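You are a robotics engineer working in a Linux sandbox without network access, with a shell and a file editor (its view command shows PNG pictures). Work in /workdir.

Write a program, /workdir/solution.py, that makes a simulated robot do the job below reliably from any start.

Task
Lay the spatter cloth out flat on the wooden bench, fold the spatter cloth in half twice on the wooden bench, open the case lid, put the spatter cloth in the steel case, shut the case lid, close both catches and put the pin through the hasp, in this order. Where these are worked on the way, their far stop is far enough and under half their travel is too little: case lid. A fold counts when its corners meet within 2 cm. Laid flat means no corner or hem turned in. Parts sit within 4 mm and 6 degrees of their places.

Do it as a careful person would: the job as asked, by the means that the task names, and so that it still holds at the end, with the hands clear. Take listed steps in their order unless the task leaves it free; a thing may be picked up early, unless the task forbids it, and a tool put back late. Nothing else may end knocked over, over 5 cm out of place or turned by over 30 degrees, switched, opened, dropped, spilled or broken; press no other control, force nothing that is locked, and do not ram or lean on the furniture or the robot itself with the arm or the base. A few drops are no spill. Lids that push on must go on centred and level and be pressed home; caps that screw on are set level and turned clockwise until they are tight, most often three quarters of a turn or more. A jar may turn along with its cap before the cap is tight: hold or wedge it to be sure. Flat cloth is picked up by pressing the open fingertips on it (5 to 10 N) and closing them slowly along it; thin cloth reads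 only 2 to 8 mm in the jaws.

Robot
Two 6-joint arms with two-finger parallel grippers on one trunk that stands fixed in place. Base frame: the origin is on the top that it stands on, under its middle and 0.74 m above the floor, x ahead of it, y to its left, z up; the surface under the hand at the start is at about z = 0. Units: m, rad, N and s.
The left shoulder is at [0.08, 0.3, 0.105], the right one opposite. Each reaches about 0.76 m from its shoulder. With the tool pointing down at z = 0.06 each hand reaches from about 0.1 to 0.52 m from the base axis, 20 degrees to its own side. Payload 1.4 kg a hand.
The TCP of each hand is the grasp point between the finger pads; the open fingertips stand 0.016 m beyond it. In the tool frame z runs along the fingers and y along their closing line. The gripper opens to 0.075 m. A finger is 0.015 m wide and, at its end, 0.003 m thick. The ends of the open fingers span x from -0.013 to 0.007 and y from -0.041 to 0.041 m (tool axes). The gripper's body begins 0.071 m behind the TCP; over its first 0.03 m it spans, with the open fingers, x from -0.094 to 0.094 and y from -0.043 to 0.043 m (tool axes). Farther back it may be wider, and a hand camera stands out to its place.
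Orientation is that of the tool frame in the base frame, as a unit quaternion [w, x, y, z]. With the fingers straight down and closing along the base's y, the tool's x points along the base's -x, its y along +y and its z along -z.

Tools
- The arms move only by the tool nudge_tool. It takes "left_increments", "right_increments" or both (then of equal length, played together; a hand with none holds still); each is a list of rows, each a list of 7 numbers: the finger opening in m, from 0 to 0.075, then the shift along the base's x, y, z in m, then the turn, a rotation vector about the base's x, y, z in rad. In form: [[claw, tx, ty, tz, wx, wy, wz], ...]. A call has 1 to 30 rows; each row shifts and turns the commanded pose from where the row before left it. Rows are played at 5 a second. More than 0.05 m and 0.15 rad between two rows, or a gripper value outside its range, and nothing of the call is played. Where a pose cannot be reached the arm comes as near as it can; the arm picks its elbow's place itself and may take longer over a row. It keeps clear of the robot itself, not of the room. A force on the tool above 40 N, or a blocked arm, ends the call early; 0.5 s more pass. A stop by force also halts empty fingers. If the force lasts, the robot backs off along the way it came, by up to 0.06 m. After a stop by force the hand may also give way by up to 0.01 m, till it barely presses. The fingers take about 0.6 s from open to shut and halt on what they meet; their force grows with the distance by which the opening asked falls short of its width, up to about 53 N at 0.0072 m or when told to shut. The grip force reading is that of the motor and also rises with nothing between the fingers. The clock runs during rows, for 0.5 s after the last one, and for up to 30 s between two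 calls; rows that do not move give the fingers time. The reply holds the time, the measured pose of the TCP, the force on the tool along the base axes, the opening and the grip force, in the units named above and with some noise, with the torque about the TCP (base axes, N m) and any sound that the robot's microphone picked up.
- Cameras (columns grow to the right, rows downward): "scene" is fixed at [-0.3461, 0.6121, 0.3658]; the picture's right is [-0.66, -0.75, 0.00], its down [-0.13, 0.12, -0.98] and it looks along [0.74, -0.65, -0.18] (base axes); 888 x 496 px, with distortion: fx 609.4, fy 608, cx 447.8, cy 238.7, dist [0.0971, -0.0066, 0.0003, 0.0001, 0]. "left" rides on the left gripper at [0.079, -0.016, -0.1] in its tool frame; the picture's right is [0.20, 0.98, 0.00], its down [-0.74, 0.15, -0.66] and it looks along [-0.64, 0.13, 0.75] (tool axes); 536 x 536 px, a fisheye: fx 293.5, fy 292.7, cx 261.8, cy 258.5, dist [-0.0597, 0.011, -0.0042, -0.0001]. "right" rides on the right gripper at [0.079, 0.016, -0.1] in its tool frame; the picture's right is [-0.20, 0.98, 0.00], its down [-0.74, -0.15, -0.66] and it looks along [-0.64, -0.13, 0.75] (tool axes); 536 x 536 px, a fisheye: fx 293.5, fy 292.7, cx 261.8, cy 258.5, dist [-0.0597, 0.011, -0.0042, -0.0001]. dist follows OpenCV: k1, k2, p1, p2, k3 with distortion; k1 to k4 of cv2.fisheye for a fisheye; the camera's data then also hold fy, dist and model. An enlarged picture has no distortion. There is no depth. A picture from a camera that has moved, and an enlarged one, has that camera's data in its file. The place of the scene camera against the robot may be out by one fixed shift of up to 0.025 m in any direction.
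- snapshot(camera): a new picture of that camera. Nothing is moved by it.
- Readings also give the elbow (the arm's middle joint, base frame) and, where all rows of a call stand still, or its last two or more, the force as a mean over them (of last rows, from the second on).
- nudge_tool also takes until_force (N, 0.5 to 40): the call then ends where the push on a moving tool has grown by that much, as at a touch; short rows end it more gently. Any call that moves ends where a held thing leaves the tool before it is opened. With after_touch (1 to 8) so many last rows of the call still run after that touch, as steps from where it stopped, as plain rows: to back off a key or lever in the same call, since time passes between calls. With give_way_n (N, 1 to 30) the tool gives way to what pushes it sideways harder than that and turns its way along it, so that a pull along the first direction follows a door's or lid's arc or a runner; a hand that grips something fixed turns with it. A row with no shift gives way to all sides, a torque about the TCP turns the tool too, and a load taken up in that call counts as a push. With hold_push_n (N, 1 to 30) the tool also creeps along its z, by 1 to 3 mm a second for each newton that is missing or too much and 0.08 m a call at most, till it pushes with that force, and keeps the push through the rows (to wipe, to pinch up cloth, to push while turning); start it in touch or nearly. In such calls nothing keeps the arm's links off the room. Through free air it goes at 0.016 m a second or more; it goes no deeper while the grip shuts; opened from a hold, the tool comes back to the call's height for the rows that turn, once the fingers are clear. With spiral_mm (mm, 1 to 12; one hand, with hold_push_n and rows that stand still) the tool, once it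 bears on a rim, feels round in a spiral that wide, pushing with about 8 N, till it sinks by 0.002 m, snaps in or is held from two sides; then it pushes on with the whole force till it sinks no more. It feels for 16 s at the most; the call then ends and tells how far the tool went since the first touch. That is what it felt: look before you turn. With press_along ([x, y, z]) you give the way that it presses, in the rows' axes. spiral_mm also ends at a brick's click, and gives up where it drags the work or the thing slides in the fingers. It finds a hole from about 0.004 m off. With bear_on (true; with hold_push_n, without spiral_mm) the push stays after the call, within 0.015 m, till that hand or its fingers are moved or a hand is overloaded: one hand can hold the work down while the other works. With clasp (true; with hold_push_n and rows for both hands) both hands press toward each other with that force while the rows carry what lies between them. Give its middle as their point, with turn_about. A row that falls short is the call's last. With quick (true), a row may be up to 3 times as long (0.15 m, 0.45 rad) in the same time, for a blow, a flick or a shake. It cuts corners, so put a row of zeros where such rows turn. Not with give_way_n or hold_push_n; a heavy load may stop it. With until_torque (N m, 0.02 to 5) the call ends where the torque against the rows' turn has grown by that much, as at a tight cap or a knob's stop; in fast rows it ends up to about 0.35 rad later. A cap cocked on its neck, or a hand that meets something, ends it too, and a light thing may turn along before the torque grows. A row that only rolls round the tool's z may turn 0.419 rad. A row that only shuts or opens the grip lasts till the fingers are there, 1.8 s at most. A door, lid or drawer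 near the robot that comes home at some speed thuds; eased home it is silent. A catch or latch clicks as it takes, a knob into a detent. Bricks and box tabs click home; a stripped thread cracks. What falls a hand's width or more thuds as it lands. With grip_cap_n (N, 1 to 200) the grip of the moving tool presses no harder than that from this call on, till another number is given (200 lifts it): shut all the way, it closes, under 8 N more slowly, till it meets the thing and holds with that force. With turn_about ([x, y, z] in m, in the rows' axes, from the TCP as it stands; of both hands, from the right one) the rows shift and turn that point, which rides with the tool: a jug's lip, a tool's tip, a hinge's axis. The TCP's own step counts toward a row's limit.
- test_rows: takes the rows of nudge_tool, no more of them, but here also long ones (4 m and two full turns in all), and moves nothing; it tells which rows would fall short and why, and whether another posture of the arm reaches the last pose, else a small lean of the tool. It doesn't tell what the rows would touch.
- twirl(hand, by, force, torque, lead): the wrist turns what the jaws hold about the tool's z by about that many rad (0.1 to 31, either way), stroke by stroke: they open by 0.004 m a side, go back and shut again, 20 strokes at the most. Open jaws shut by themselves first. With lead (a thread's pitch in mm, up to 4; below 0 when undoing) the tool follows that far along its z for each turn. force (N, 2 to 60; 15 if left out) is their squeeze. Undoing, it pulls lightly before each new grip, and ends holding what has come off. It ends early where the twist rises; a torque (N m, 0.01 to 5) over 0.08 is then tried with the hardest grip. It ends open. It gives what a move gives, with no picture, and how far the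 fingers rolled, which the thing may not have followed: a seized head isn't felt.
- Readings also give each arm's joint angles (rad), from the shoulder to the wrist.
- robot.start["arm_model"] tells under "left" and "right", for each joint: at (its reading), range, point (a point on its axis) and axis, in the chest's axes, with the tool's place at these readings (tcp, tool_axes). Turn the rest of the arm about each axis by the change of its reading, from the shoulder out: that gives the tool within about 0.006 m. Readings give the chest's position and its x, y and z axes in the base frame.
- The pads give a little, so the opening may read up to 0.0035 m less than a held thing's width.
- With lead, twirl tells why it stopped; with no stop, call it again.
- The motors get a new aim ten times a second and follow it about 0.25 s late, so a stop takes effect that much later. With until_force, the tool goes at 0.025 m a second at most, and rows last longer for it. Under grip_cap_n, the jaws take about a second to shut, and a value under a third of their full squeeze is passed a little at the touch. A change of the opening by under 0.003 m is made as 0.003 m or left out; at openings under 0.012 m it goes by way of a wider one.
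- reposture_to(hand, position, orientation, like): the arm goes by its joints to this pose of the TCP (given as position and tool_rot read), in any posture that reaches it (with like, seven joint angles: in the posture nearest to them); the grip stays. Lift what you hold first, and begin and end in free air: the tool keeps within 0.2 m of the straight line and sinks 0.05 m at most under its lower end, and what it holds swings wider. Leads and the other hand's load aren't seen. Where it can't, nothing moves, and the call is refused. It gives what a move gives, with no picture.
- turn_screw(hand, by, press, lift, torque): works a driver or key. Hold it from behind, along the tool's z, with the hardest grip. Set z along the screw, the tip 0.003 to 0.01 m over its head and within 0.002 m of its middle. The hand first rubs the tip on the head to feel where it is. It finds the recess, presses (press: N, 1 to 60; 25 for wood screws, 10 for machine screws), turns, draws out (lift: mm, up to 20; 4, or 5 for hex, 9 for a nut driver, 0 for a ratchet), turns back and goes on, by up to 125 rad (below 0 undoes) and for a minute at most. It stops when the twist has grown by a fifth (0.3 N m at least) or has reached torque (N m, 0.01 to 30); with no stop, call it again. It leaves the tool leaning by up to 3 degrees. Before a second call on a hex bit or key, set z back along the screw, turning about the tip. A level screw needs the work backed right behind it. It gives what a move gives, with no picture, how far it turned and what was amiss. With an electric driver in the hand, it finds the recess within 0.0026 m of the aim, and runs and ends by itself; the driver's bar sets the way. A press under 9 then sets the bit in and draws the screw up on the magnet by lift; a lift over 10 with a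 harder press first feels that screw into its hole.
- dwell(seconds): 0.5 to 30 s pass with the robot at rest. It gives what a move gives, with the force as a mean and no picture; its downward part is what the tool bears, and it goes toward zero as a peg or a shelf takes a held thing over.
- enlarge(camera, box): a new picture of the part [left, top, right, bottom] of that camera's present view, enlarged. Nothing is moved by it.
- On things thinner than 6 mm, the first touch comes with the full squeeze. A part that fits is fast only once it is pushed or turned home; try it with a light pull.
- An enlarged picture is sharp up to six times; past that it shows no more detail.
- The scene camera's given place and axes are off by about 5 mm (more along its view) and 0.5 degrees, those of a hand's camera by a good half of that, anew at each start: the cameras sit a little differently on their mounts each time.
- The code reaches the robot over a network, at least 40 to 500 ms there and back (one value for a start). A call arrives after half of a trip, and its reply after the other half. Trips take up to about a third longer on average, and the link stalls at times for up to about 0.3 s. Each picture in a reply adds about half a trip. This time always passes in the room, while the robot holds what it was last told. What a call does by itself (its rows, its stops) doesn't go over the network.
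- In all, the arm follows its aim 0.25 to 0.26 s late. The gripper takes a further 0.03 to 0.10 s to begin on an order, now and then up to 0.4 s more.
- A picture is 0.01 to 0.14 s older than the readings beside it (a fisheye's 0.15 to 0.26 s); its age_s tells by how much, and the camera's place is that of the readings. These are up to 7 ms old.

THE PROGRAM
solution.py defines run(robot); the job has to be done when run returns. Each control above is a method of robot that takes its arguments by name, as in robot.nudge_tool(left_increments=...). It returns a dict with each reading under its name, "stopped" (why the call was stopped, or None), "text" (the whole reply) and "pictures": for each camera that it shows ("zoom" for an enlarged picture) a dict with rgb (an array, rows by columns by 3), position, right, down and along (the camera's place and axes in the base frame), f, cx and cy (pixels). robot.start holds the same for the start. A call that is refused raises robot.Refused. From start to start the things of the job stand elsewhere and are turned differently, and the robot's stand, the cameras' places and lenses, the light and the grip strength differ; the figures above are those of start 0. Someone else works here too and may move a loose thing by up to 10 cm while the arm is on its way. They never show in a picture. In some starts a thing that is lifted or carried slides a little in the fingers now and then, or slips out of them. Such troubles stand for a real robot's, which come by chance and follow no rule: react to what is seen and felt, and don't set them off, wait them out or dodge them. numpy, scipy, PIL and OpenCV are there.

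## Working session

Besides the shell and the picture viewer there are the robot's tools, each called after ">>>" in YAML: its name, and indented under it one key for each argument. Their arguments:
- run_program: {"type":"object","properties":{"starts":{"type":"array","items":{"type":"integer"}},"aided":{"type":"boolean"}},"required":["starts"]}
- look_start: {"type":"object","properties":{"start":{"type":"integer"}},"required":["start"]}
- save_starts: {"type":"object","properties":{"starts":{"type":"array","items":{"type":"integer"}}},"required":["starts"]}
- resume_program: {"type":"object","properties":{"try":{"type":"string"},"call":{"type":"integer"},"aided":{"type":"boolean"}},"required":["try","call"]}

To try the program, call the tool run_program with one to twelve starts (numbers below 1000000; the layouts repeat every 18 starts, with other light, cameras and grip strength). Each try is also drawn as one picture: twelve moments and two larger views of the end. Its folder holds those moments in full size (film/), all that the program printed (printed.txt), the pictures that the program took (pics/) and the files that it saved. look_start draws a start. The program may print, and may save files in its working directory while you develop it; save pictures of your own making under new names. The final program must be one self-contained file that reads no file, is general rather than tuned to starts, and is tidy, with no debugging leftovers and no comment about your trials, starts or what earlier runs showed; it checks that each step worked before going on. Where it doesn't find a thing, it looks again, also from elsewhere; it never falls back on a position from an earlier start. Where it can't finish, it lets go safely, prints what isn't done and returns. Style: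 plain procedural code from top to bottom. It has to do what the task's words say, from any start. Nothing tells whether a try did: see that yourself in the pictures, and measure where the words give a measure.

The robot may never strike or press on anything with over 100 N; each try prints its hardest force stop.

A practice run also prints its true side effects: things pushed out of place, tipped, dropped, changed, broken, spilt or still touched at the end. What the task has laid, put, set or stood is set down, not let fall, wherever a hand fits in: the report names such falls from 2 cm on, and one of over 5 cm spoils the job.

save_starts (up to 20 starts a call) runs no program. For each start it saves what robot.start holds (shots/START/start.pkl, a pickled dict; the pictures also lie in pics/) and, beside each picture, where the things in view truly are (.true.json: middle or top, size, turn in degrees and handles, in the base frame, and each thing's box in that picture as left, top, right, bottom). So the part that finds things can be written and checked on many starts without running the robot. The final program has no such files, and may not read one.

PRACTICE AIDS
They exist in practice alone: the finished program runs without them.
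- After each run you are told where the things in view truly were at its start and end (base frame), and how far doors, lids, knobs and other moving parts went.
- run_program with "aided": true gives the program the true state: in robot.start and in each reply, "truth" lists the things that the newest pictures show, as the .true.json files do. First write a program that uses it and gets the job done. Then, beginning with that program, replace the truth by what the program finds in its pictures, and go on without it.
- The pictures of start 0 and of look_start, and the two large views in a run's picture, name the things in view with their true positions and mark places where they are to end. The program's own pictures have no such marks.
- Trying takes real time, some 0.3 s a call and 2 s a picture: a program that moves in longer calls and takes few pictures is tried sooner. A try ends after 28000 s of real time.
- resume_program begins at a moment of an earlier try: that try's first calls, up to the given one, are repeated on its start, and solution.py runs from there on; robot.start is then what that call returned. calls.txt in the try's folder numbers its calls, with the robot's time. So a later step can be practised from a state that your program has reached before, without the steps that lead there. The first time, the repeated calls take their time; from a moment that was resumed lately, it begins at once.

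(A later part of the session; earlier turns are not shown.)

```bash
cd /workdir && ls && ls src dev && cat src/a_geom.py
```

```text
dev
pics
runs
shots
solution.py
src
start0
dev:
a.png
al.py
al2.py
b.png
ba.py
ba0.pkl
ba2.pkl
ba7.pkl
body.py
cal.pkl
cal2.pkl
e1.py
e2.py
e3.py
fake.py
fit.py
fit2.py
fit3.py
kin.py
lib0.py
lib1.py
lib2.py
m0.png
m2.png
mk.py
mk2.py
mont.py
savecal.py
sfm.py
sfm0.pkl
sfm2.pkl
sfm7.pkl
t1.py
t10.py
t2.py
t3.py
t4.py
t5.py
t6.py
t7.py
t8.py
t9.py
tie.py
tie0.pkl
tie2.pkl
tie7.pkl
vis0.py

src:
a_geom.py
b_calib.py
c_move.py
d_hold.py
dev.py
e_see.py
x1.py
x2.py
"""Lay the spatter cloth flat, fold it twice, shut it in the steel case, close the catches and pin the hasp."""
from types import SimpleNamespace

import cv2
import numpy as np
from scipy.ndimage import map_coordinates
from scipy.optimize import least_squares
from scipy.spatial.transform import Rotation

# ---------------------------------------------------------------- the arms

SIDE = {"left": 1.0, "right": -1.0}
OTHER = {"left": "right", "right": "left"}
JOINT_LOW = np.array([-2.5, -1.536, 0.4, -1.536, -1.536, -2.059])
JOINT_HIGH = np.array([2.5, 2.059, 3.054, 1.536, 1.536, 2.059])
DOWN = np.diag([-1.0, 1.0, -1.0])
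UP = np.array([0.0, 0.0, 1.0])
TIP = np.array([0.003, 0.0, 0.016])  # between the fingertips, in tool axes
OPEN = 0.075

S = SimpleNamespace()  # what the program knows of the robot and the bench


class Failed(Exception):
    """A step could not be done."""


def unit(v):
    v = np.asarray(v, float)
    return v / (np.linalg.norm(v, axis=-1, keepdims=True) + 1e-12)


def size(v):
    return np.linalg.norm(v, axis=-1)


def turn(axis, angle):
    """Rotation matrices about the x, y or z axis (0, 1, 2)."""
    angle = np.asarray(angle, float)
    i, j = (axis + 1) % 3, (axis + 2) % 3
    R = np.zeros(angle.shape + (3, 3))
    R[..., axis, axis] = 1
    R[..., i, i] = R[..., j, j] = np.cos(angle)
    R[..., j, i] = np.sin(angle)
    R[..., i, j] = -np.sin(angle)
    return R


def spin(vector):
    return Rotation.from_rotvec(vector).as_matrix()


def arm_base(hand):
    return np.array([0.06, 0.3 * SIDE[hand], 0.105])


def links(hand, q):
    """Origin and axes of the upper arm, the forearm, the wrist and the tool at joint angles q."""
    q = np.moveaxis(np.asarray(q, float), -1, 0)
    post = turn(2, q[0])
    upper = post @ turn(1, q[1])
    fore = upper @ turn(1, q[2])
    wrist = fore @ turn(1, q[3])
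    tool = wrist @ turn(0, q[4]) @ turn(2, q[5])
    shoulder = arm_base(hand) + post @ [0.02, 0, 0]
    elbow = shoulder + upper @ [0, 0, 0.264]
    swivel = elbow + fore @ [-0.06, 0, 0.245] + wrist @ [0, 0, 0.074]
    return (shoulder, upper), (elbow, fore), (swivel, wrist), (swivel + tool @ [0.044, 0, 0.1663], tool)


def forward(hand, q):
    return links(hand, q)[3]


def inverse(hand, p, R):
    """Joint angles for TCP poses; NaN where the arm is too short."""
    w = p - R @ [0.044, 0, 0.1663] - arm_base(hand)
    post = np.arctan2(w[..., 1], w[..., 0])
    M = turn(2, -post) @ R
    pitch = (np.arctan2(M[..., 0, 2], M[..., 2, 2]) + 1) % (2 * np.pi) - 1
    out = size(w[..., :2]) - 0.02 - 0.074 * np.sin(pitch)
    up = w[..., 2] - 0.074 * np.cos(pitch)
    a, b = 0.264, np.hypot(0.06, 0.245)
    cosine = (out ** 2 + up ** 2 - a ** 2 - b ** 2) / (2 * a * b)
    bend = np.arccos(np.where(abs(cosine) > 1, np.nan, cosine))
    lift = np.arctan2(out, up) - np.arctan2(b * np.sin(bend), a + b * np.cos(bend))
    elbow = bend + np.arctan2(0.06, 0.245)
    swing = -np.arcsin(np.clip(M[..., 1, 2], -1, 1))
    return np.stack([post, lift, elbow, pitch - lift - elbow, swing, np.arctan2(M[..., 1, 0], M[..., 1, 1])], -1)


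def joint_room(q):
    """How far the tightest joint is from its limit; negative where the pose is out of reach."""
    return np.nan_to_num(np.minimum(q - JOINT_LOW, JOINT_HIGH - q).min(-1), nan=-1.0)


def read_joints(reply, hand):
    j, s = reply[hand + "_joint angles"], -SIDE[hand]
    return np.array([s * j[0], j[1], j[3], j[4], s * (j[5] - np.pi / 2), s * j[6]])


def true_tool(hand, q, errors):
    """The true TCP pose at readings q. errors: joint offsets, base shift, camera shift and turn, base tilt."""
    p, R = forward(hand, q + errors[:6])
    tilt = spin([*errors[15:], 0])
    return (p - arm_base(hand)) @ tilt.T + arm_base(hand) + errors[6:9], tilt @ R


def readings_for(hand, p, R):
    """The joint readings at which the TCP truly has this pose."""
    errors = S.errors[hand]
    tilt = spin([*errors[15:], 0])
    return inverse(hand, (p - arm_base(hand) - errors[6:9]) @ tilt + arm_base(hand), tilt.T @ R) - errors[:6]


def true_camera(hand, q, errors):
    p, R = true_tool(hand, q, errors)
    s = SIDE[hand]
    along, right = unit([-0.643, 0.133 * s, 0.754]), unit([0.203 * s, 0.979, 0])
    down = unit(np.cross(along, right))
    mount = np.column_stack([np.cross(down, along), down, along])
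    return p + R @ ([0.079, -0.0163 * s, -0.1002] + errors[9:12]), R @ spin(errors[12:15]) @ mount


# ---------------------------------------------------------------- the cameras

def to_pixels(view, X):
    """Pixels of points given in the camera's own axes."""
    r = np.hypot(X[..., 0], X[..., 1]) + 1e-12
    if view.get("model") == "fisheye":
        t = np.arctan2(r, X[..., 2])
        scale = t * np.polyval([*view["dist"][3::-1], 1], t * t) / r
    else:
        scale = 1 / np.maximum(X[..., 2], 1e-6)
    return X[..., :2] * scale[..., None] * [view["f"], view.get("fy", view["f"])] + [view["cx"], view["cy"]]


def to_rays(view, pixels):
    """Directions of pixels in the camera's own axes."""
    xy = (np.asarray(pixels, float) - [view["cx"], view["cy"]]) / [view["f"], view.get("fy", view["f"])]
    t = r = size(xy)[..., None]
    if view.get("model") == "fisheye":
        for _ in range(8):
            t = np.minimum(r / np.polyval([*view["dist"][3::-1], 1], t * t), 1.5)
    else:
        t = np.arctan(r)
    return np.concatenate([unit(xy) * np.sin(t), np.cos(t)], -1)


def project(view, points):
    return to_pixels(view, (np.asarray(points, float) - view["eye"]) @ view["axes"])


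def rays(view, pixels):
    return to_rays(view, pixels) @ view["axes"].T


def on_plane(view, pixels, z):
    d = rays(view, pixels)
    return view["eye"] + d * ((z - view["eye"][2]) / np.minimum(d[..., 2:], -1e-6))


def sample(view, image, points):
    """The values of an image of this view at a grid of points in the room."""
    uv = project(view, points).astype(np.float32)
    return cv2.remap(image.astype(np.float32), uv[..., 0], uv[..., 1], cv2.INTER_LINEAR)
```

```bash
cd /workdir && cat src/b_calib.py && cat src/c_move.py
```

```text
# ---------------------------------------------------------------- finding the case and the arms' errors

CASE_HALF, CASE_TOP = 0.112, 0.054
ERROR_SPREAD = np.r_[np.radians([0.4, 0.7, 0.9, 2.5, 1.8, 2.3]), 0.012, 0.005, 0.005,
                     [0.003] * 3, np.radians([0.3, 0.3, 0.3, 0.3, 0.9])]


def blobs(mask, least=1):
    """The connected parts of a mask, largest first."""
    _, labels, stats, _ = cv2.connectedComponentsWithStats(mask.astype(np.uint8))
    area = stats[1:, cv2.CC_STAT_AREA]
    return [labels == k + 1 for k in np.argsort(-area) if area[k] >= least]


def outline(mask):
    return max(cv2.findContours(mask.astype(np.uint8), cv2.RETR_EXTERNAL, cv2.CHAIN_APPROX_NONE)[0], key=len)[:, 0]


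def greenness(rgb):
    rgb = rgb.astype(np.float32)
    return (rgb[..., 1] - rgb[..., 0]) / (rgb.mean(-1) + 20)


def case_mask(view):
    parts = blobs(cv2.GaussianBlur(greenness(view["rgb"]), (0, 0), 1) > 0.14, 1500)
    return parts[0] if parts else None


def case_outline(view):
    """Camera rays along the line where the green case stands out against the wood."""
    mask = case_mask(view)
    if mask is None:
        return np.zeros((0, 3))
    line = outline(mask).astype(float)
    along = unit(np.roll(line, -5, 0) - np.roll(line, 5, 0))[::4]
    line, out = line[::4], along[:, ::-1] * [-1, 1]
    steps = np.arange(-4, 5.01, 0.5)
    probes = (line[:, None] + out[:, None] * steps[:, None])[..., ::-1].transpose(2, 0, 1)
    red, green = (map_coordinates(view["rgb"][..., k].astype(float), probes, order=1) for k in (0, 1))
    tint = green - red
    inside, outside = tint[:, :3].mean(1), tint[:, -3:].mean(1)
    good = (inside > 4 + 0.1 * green[:, 1]) & (outside < -3 - 0.06 * red[:, -2])
    good &= size(line - [view["cx"], view["cy"]]) < 275
    share = np.clip((tint[good] - outside[good, None]) / (inside - outside)[good, None], 0, 1)
    return to_rays(view, line[good] + out[good] * (steps[0] + 0.5 * (share.sum(1, keepdims=True) - 0.5)))


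def outline_miss(eye, directions, case):
    """The angle by which each ray passes outside the shut case at (x, y, yaw)."""
    R = turn(2, case[2])
    half = np.array([CASE_HALF, CASE_HALF, CASE_TOP / 2])
    eye, directions = (eye - [case[0], case[1], half[2]]) @ R, directions @ R
    planes = []
    for i, j, k in ((0, 1, 2), (1, 2, 0), (2, 0, 1)):
        for a, b in ((1, 1), (1, -1), (-1, 1), (-1, -1)):
            if (a * eye[i] > half[i]) != (b * eye[j] > half[j]):
                normal = np.zeros(3)
                normal[i], normal[j] = a * abs(b * half[j] - eye[j]), b * abs(a * half[i] - eye[i])
                planes.append(unit(normal))
    return (directions @ np.transpose(planes)).max(1)


def fingertip_pixels(views):
    """The two open fingertips: the top ends of what is dark in every picture of one hand."""
    bright = np.percentile([v["rgb"].max(-1) for v in views], 80, axis=0).astype(np.float32)
    view = dict(views[0])
    view["eye"], view["axes"] = true_camera(view["hand"], view["q"], 0 * ERROR_SPREAD)
    p, R = forward(view["hand"], view["q"])
    found = []
    for side in (-1, 1):
        tip = np.array([0.0065, side * 0.0395, 0.016])
        u, v = project(view, p + R @ tip).astype(int) - 25
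        window = cv2.resize(bright[v:v + 50, u:u + 50], None, fx=4, fy=4, interpolation=cv2.INTER_CUBIC)
        dark = blobs(window < (np.median(window[:40]) + np.percentile(window[-40:], 15)) / 2)
        if dark:
            rows, columns = np.nonzero(dark[0])
            top = columns[rows < rows.min() + 8].mean(), rows.min()
            found.append((tip, (np.array(top) + 0.5) / 4 - 0.5 + [u, v]))
    return found


def fit_errors(views, case, rest):
    """Both arms' errors and the case's place, from its outline in all views. rest: the joints at the start."""
    lines = [case_outline(v) for v in views]
    views = [(v, line) for v, line in zip(views, lines) if len(line) > 15]
    tips = {h: fingertip_pixels([v for v, _ in views if v["hand"] == h]) for h in SIDE}

    def misses(x, scale):
        out = []
        for hand, errors in zip(SIDE, x[3:].reshape(2, -1)):
            own = [(v, line) for v, line in views if v["hand"] == hand]
            eyes, axes = true_camera(hand, np.array([v["q"] for v, _ in own]), errors)
            for (_, line), eye, A in zip(own, eyes, axes):
                miss = outline_miss(eye, line @ A.T, x[:3]) / scale
                out.append(np.sign(miss) * np.sqrt(np.log1p(miss ** 2) * 16 / len(line)))
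            view = dict(own[0][0], eye=eyes[0], axes=axes[0])
            p, R = true_tool(hand, view["q"], errors)
            out += [(project(view, p + R @ tip) - pixel) / 0.7 for tip, pixel in tips[hand]]
            out += [errors / ERROR_SPREAD, (true_tool(hand, rest[hand], errors)[0] - forward(hand, rest[hand])[0]) / 0.004]
        return np.concatenate(out)

    x = np.r_[case, 0 * ERROR_SPREAD, 0 * ERROR_SPREAD]
    for scale in (0.04, 0.01, 0.003):
        x = least_squares(misses, x, x_scale=np.r_[0.02, 0.02, 0.05, ERROR_SPREAD, ERROR_SPREAD], args=(scale,),
                          max_nfev=15).x
    errors = dict(zip(SIDE, x[3:].reshape(2, -1)))
    left_over = []
    for v, line in views:
        eye, A = true_camera(v["hand"], v["q"], errors[v["hand"]])
        left_over.append(np.median(abs(outline_miss(eye, line @ A.T, x[:3]))))
    return x[:3], errors, np.array(left_over)


# ---------------------------------------------------------------- keeping clear

def in_room(x, y, z=0.0):
    """A point given in the case's frame: x along the hinge, y from the catches to the hinge."""
    return np.stack(np.broadcast_arrays(x, y, z), -1) @ turn(2, S.case[2]).T + [S.case[0], S.case[1], 0]


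def in_case(points):
    return (np.asarray(points, float) - [S.case[0], S.case[1], 0]) @ turn(2, S.case[2])


def body(hand, q, grip):
    """Centres and radii of spheres that cover the arm. The fingers come first and the upper arm last."""
    half = grip / 2
    finger = ((0.002, 0.002, 0.012, 0.004), (-0.002, 0.003, 0, 0.008), (-0.008, 0.004, -0.015, 0.012),
              (-0.012, 0.007, -0.035, 0.016), (-0.006, 0.012, -0.058, 0.015), (-0.04, 0.008, -0.052, 0.02),
              (-0.08, 0.012, -0.06, 0.014))
    gripper = [[x, side * (half + y), z, r] for x, y, z, r in finger for side in (1, -1)]
    gripper += [[x, y, -0.083, 0.017] for x in (-0.078, -0.044, -0.012) for y in (-0.03, 0.03)]
    gripper += [[-0.07, 0, -0.105, 0.03], [-0.044, 0, -0.115, 0.034], [-0.044, 0, -0.15, 0.034],
                [0.03, -0.008 * SIDE[hand], -0.11, 0.01], [0.085, -0.016 * SIDE[hand], -0.104, 0.02]]
    parts = ([[0, 0, z, 0.038] for z in (0, 0.07, 0.14, 0.2)],
             [[0, 0, 0, 0.05]] + [[-0.06, 0, z, 0.035] for z in (0.05, 0.11, 0.17)],
             [[-0.07, 0, 0, 0.044], [-0.03, 0, -0.04, 0.035], [0, 0, -0.074, 0.045]], gripper)
    centres = [origin[..., None, :] + np.array(part)[:, :3] @ np.swapaxes(R, -1, -2)
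               for (origin, R), part in zip(links(hand, q + S.errors[hand][:6]), parts)]
    radii = np.concatenate([np.array(part)[:, 3] for part in parts[::-1]])
    return np.concatenate(centres[::-1], -2) + S.errors[hand][6:9], radii


def box_distance(points, low, high):
    gap = np.maximum(np.array(low) - points, points - np.array(high))
    return size(np.maximum(gap, 0)) + np.minimum(gap.max(-1), 0)


def clearance(hand, q, grip=OPEN, floor=0.0, case=True, other=True):
    """The arm's least distance from the room. The bench counts as `floor` high, and not for the fingers at 0."""
    centres, radii = body(hand, q, grip)
    centres, radii = centres[..., :-4, :], radii[:-4]
    local = in_case(centres)
    bench = centres[..., 2] - floor
    if floor == 0:
        bench[..., :8] = 1
    gaps = [bench, 0.866 * (S.far - local[..., 0]) + 0.5 * local[..., 2],
            box_distance(local, [-1, -2, -1], [1, S.side, 0.045]), box_distance(local, [-1, 0.2, -1], [1, 2, 0.075]),
            size(centres[..., :2]) - np.where(centres[..., 2] < 0.12, 0.055, 0.03),
            size(centres - arm_base(hand) + [0, 0, 0.05]) - 0.06]
    if case:
        gaps += [box_distance(local, [-0.14, -0.115, -1], [0.112, 0.12, 0.056]),
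                 box_distance(local, [-0.088, -0.172, -1], [0.088, -0.1, 0.042]),
                 box_distance(local, [-0.088, -0.14, -1], [0.088, -0.1, 0.06]),
                 box_distance(local, [-0.052, -0.072, -1], [0.052, -0.058, 0.088])]
        if S.lid_open:
            gaps.append(box_distance(local, [-0.112, 0.11, -1], [0.112, 0.19, 0.29]))
    if other:
        theirs, their_radii = body(OTHER[hand], joints(OTHER[hand]), OPEN)
        squares = (centres ** 2).sum(-1)[..., None] - 2 * centres @ theirs.T + (theirs ** 2).sum(-1)
        gaps.append((np.sqrt(abs(squares)) - their_radii).min(-1) - 0.015)
    return np.nan_to_num((np.min(gaps, 0) - radii).min(-1), nan=-1.0)


# ---------------------------------------------------------------- moving

def joints(hand):
    return read_joints(S.reply, hand)


def tip_pose(hand):
    p, R = true_tool(hand, joints(hand), S.errors[hand])
    return p + R @ TIP, R


def joints_at(hand, tip, R):
    return readings_for(hand, tip - R @ TIP, R)


def width(hand):
    return S.reply[hand + "_grip_width"]


def angle_between(A, B):
    return np.arccos(np.clip(((A * B).sum((-1, -2)) - 1) / 2, -1, 1))


def hand_axes(yaw, lean=0.0):
    """Fingers down and closing across the heading `yaw`, their tips leaning forward along it."""
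    return turn(2, yaw) @ turn(1, -np.asarray(lean)) @ DOWN


def play(rows, **options):
    """Send rows to the hands. Returns why they were stopped, if they were."""
    for first in range(0, max(map(len, rows.values())), 30):
        part = {hand: np.array(r[first:first + 30], float) for hand, r in rows.items()}
        S.reply = S.robot.nudge_tool(**{hand + "_increments": r.tolist() for hand, r in part.items()}, **options)
        S.grip.update({hand: r[-1, 0] for hand, r in part.items()})
        if S.reply["stopped"]:
            return S.reply["stopped"]
    return None


def follow(paths, step=0.035, grip=None, **options):
    """Run the hands together along finely spaced paths of joint readings, at most `step` a row."""
    poses = {hand: forward(hand, path) for hand, path in paths.items()}
    if any(np.isnan(p).any() for p, _ in poses.values()):
        raise Failed("a place is out of reach")
    effort = np.max([np.maximum(size(np.diff(p, axis=0)) / step, angle_between(R[1:], R[:-1]) / 0.135)
                     for p, R in poses.values()], 0)
    effort = np.r_[0, np.cumsum(effort + 1e-6)]
    marks = np.linspace(0, effort[-1], int(effort[-1]) + 2)
    rows = {}
    for hand, path in paths.items():
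        p, R = forward(hand, np.stack([np.interp(marks, effort, joint) for joint in np.transpose(path)], -1))
        turns = Rotation.from_matrix(R[1:] @ R[:-1].transpose(0, 2, 1)).as_rotvec()
        rows[hand] = np.c_[np.full(len(turns), S.grip[hand] if grip is None else grip), np.diff(p, axis=0), turns]
    return play(rows, **options)


def through(waypoints, pieces=12):
    """A finely spaced path through joint waypoints."""
    return np.concatenate([np.linspace(a, b, pieces, axis=-2) for a, b in zip(waypoints, waypoints[1:])], -2)


def line(hand, tip, R=None):
    """The joint path on which the fingertips go straight to a place."""
    start, R0 = tip_pose(hand)
    share = np.linspace(0, 1, 25)[:, None]
    turning = np.zeros(3) if R is None else Rotation.from_matrix(R @ R0.T).as_rotvec()
    return joints_at(hand, start + share * (tip - start), spin(share * turning) @ R0)


def go(hand, tip, R=None, **options):
    return follow({hand: line(hand, tip, R)}, **options)


def shift(hands, by, step=0.03, **options):
    """Move the hands by a vector without turning them."""
    count = int(size(np.array(by, float)) / step) + 1
    return play({hand: [[S.grip[hand], *np.divide(by, count), 0, 0, 0]] * count for hand in hands}, **options)


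def settle(aims, within=0.0012):
    """Take out what the soft joints leave between the fingertips and their aims."""
    for _ in range(4):
        misses = {hand: aim - tip_pose(hand)[0] for hand, aim in aims.items()}
        rows = {hand: [[S.grip[hand], *miss * min(1, 0.03 / size(miss)), 0, 0, 0]]
                for hand, miss in misses.items() if size(miss) > within}
        if not rows or play(rows):
            return


def fingers(hands, openings, **options):
    return play({hand: [[opening, 0, 0, 0, 0, 0, 0] for opening in openings] for hand in hands}, **options)


def travel(hand, goal, grip=None, floor=None):
    """Take the arm through free air to the joint readings `goal`, round what is in the way."""
    start, floor = joints(hand), S.pile if floor is None else floor
    spread = np.linspace(0, 0.7, 240)[:, None] * [1, 1, 1, 1, 0.5, 0.3]
    vias = np.clip((start + goal) / 2 + spread * S.random.normal(size=spread.shape), JOINT_LOW + 0.06, JOINT_HIGH - 0.06)
    paths = through([start + 0 * vias, vias, goal + 0 * vias], 9)
    tight = np.maximum(0.03 - clearance(hand, paths, floor=floor), 0)
    via = vias[np.argmin(size(vias - start) + size(vias - goal) + 1000 * (tight ** 2).sum(1) + 10 * tight.sum(1))]
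    if follow({hand: through([start, via, goal], 20)}, step=0.045, grip=grip):
        raise Failed(f"the {hand} arm met something on its way")


def park(hand):
    """Fold the arm back over its own base."""
    travel(hand, np.array([0.1 * SIDE[hand], -0.5, 1.95, 1.2, 0, 0]), grip=OPEN)


# ---------------------------------------------------------------- looking

def look(hand, box=None):
    """A picture from a hand's camera, with the camera's true place."""
    if box is None:
        view = S.robot.snapshot(camera=hand)["pictures"][hand]
    else:
        view = S.robot.enlarge(camera=hand, box=[int(b) for b in box])["pictures"]["zoom"]
    view = dict(view, hand=hand, q=joints(hand), grip=width(hand))
    view["eye"], view["axes"] = true_camera(hand, view["q"], S.errors[hand])
    keep_view(view)  # dev
    return view


def viewpoints(hand, target, near, far, count=6000):
    """Reachable joint readings from which the camera sees the target above the fingers, and where it then is."""
    slant, bearing, roll, distance = S.random.uniform([0, 0, 0, near], [1, 2 * np.pi, 2 * np.pi, far], (count, 4)).T
    camera = turn(2, bearing) @ turn(1, np.pi - slant) @ turn(2, roll)
    eye = target - camera[..., 2] * distance[:, None]
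    eye0, axes0 = true_camera(hand, joints(hand), S.errors[hand])
    p0, R0 = true_tool(hand, joints(hand), S.errors[hand])
    R = camera @ turn(0, -0.44) @ axes0.T @ R0
    q = readings_for(hand, eye + R @ (R0.T @ (p0 - eye0)), R)
    good = joint_room(q) > 0.1
    good[good] = clearance(hand, q[good], floor=S.pile) > 0.025
    return q[good], eye[good]


def look_at(hand, target, distance, away_from=()):
    """Look at a place from as nearly above it as the arm can, and otherwise than in the views `away_from`."""
    q, eye = viewpoints(hand, target, 0.8 * distance, 1.15 * distance)
    if len(q) == 0:
        q, eye = viewpoints(hand, target, 0.6 * distance, 2 * distance)
    if len(q) == 0:
        raise Failed("there is no view of a place")
    cost = np.arccos(unit(eye - target)[:, 2]) + 2 * abs(size(eye - target) / distance - 1) + 0.1 * size(q - joints(hand))
    for view in away_from:
        cost += np.maximum(0, 1.2 - size(q - view["q"])) + 8 * np.maximum(0, 0.12 - size(eye - view["eye"]))
    travel(hand, q[np.argmin(cost)], grip=OPEN)
    return look(hand)


def rough_case(view):
    """The place (x, y, yaw) of the shut case, if this view shows most of it."""
    mask = case_mask(view)
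    if mask is None:
        return None
    points = on_plane(view, outline(mask), CASE_TOP)[:, :2]
    middle, sides, angle = cv2.minAreaRect(points.astype(np.float32) * 1000)
    if min(sides) < 150 or max(sides) > 330:
        return None
    yaws = np.radians(angle) + np.arange(4) * np.pi / 2
    lid = np.stack(np.meshgrid(np.linspace(-0.05, 0.05, 20), np.linspace(-0.09, -0.04, 20), [0.075]), -1)[:, :, 0]
    dark = view["rgb"][..., 1] < 0.6 * np.median(view["rgb"][mask][:, 1])
    handle = [sample(view, dark, lid @ turn(2, yaw).T + np.r_[middle, 0] / 1000).mean() + np.cos(yaw) for yaw in yaws]
    return np.r_[np.array(middle) / 1000, (yaws[np.argmax(handle)] + np.pi) % (2 * np.pi) - np.pi]


def find_case():
    """Find the case, and from views all round it what the readings of each arm are out by."""
    rest = {hand: joints(hand) for hand in SIDE}
    for hand in SIDE:
        shift([hand], [-0.08, 0, 0.02])
        park(hand)
    for hand, y in (("left", 0.1), ("right", -0.1), ("left", 0.3), ("right", -0.3)):
        case = rough_case(look_at(hand, np.array([0.35, y, 0]), 0.38))
        if case is not None:
            break
        park(hand)
    else:
        raise Failed("the case was not found")
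    S.case, views = case, []
    for _ in range(2):
        for hand in ("left", "right"):
            park(OTHER[hand])
            q = viewpoints(hand, in_room(0, 0, CASE_TOP), 0.2, 0.45, 12000)[0]
            chosen = [q[0]]
            while len(chosen) < 10:
                chosen.append(q[np.argmax(size((q[:, None] - chosen) * [2, 1.5, 1.5, 1.5, 1, 0.7]).min(1))])
            while chosen:
                travel(hand, chosen.pop(np.argmin(size(chosen - joints(hand)))))
                views.append(look(hand))
        S.case, S.errors, left_over = fit_errors(views, S.case, rest)
        note("case", S.case, "left over", np.percentile(left_over, [50, 80, 100]) * 293, len(left_over))  # dev
        if np.percentile(left_over, 80) < 0.008:
            return
    raise Failed("the views of the case do not agree")


def begin(robot):
    S.robot, S.reply = robot, robot.start
    S.grip = {hand: OPEN for hand in SIDE}
    S.errors = {hand: 0 * ERROR_SPREAD for hand in SIDE}
    S.random = np.random.default_rng(0)
    S.case, S.lid_open = np.array([0.36, 0.1, 0.0]), False
    S.far, S.side, S.pile, S.held = 0.115, -0.5, 0.09, {}
```

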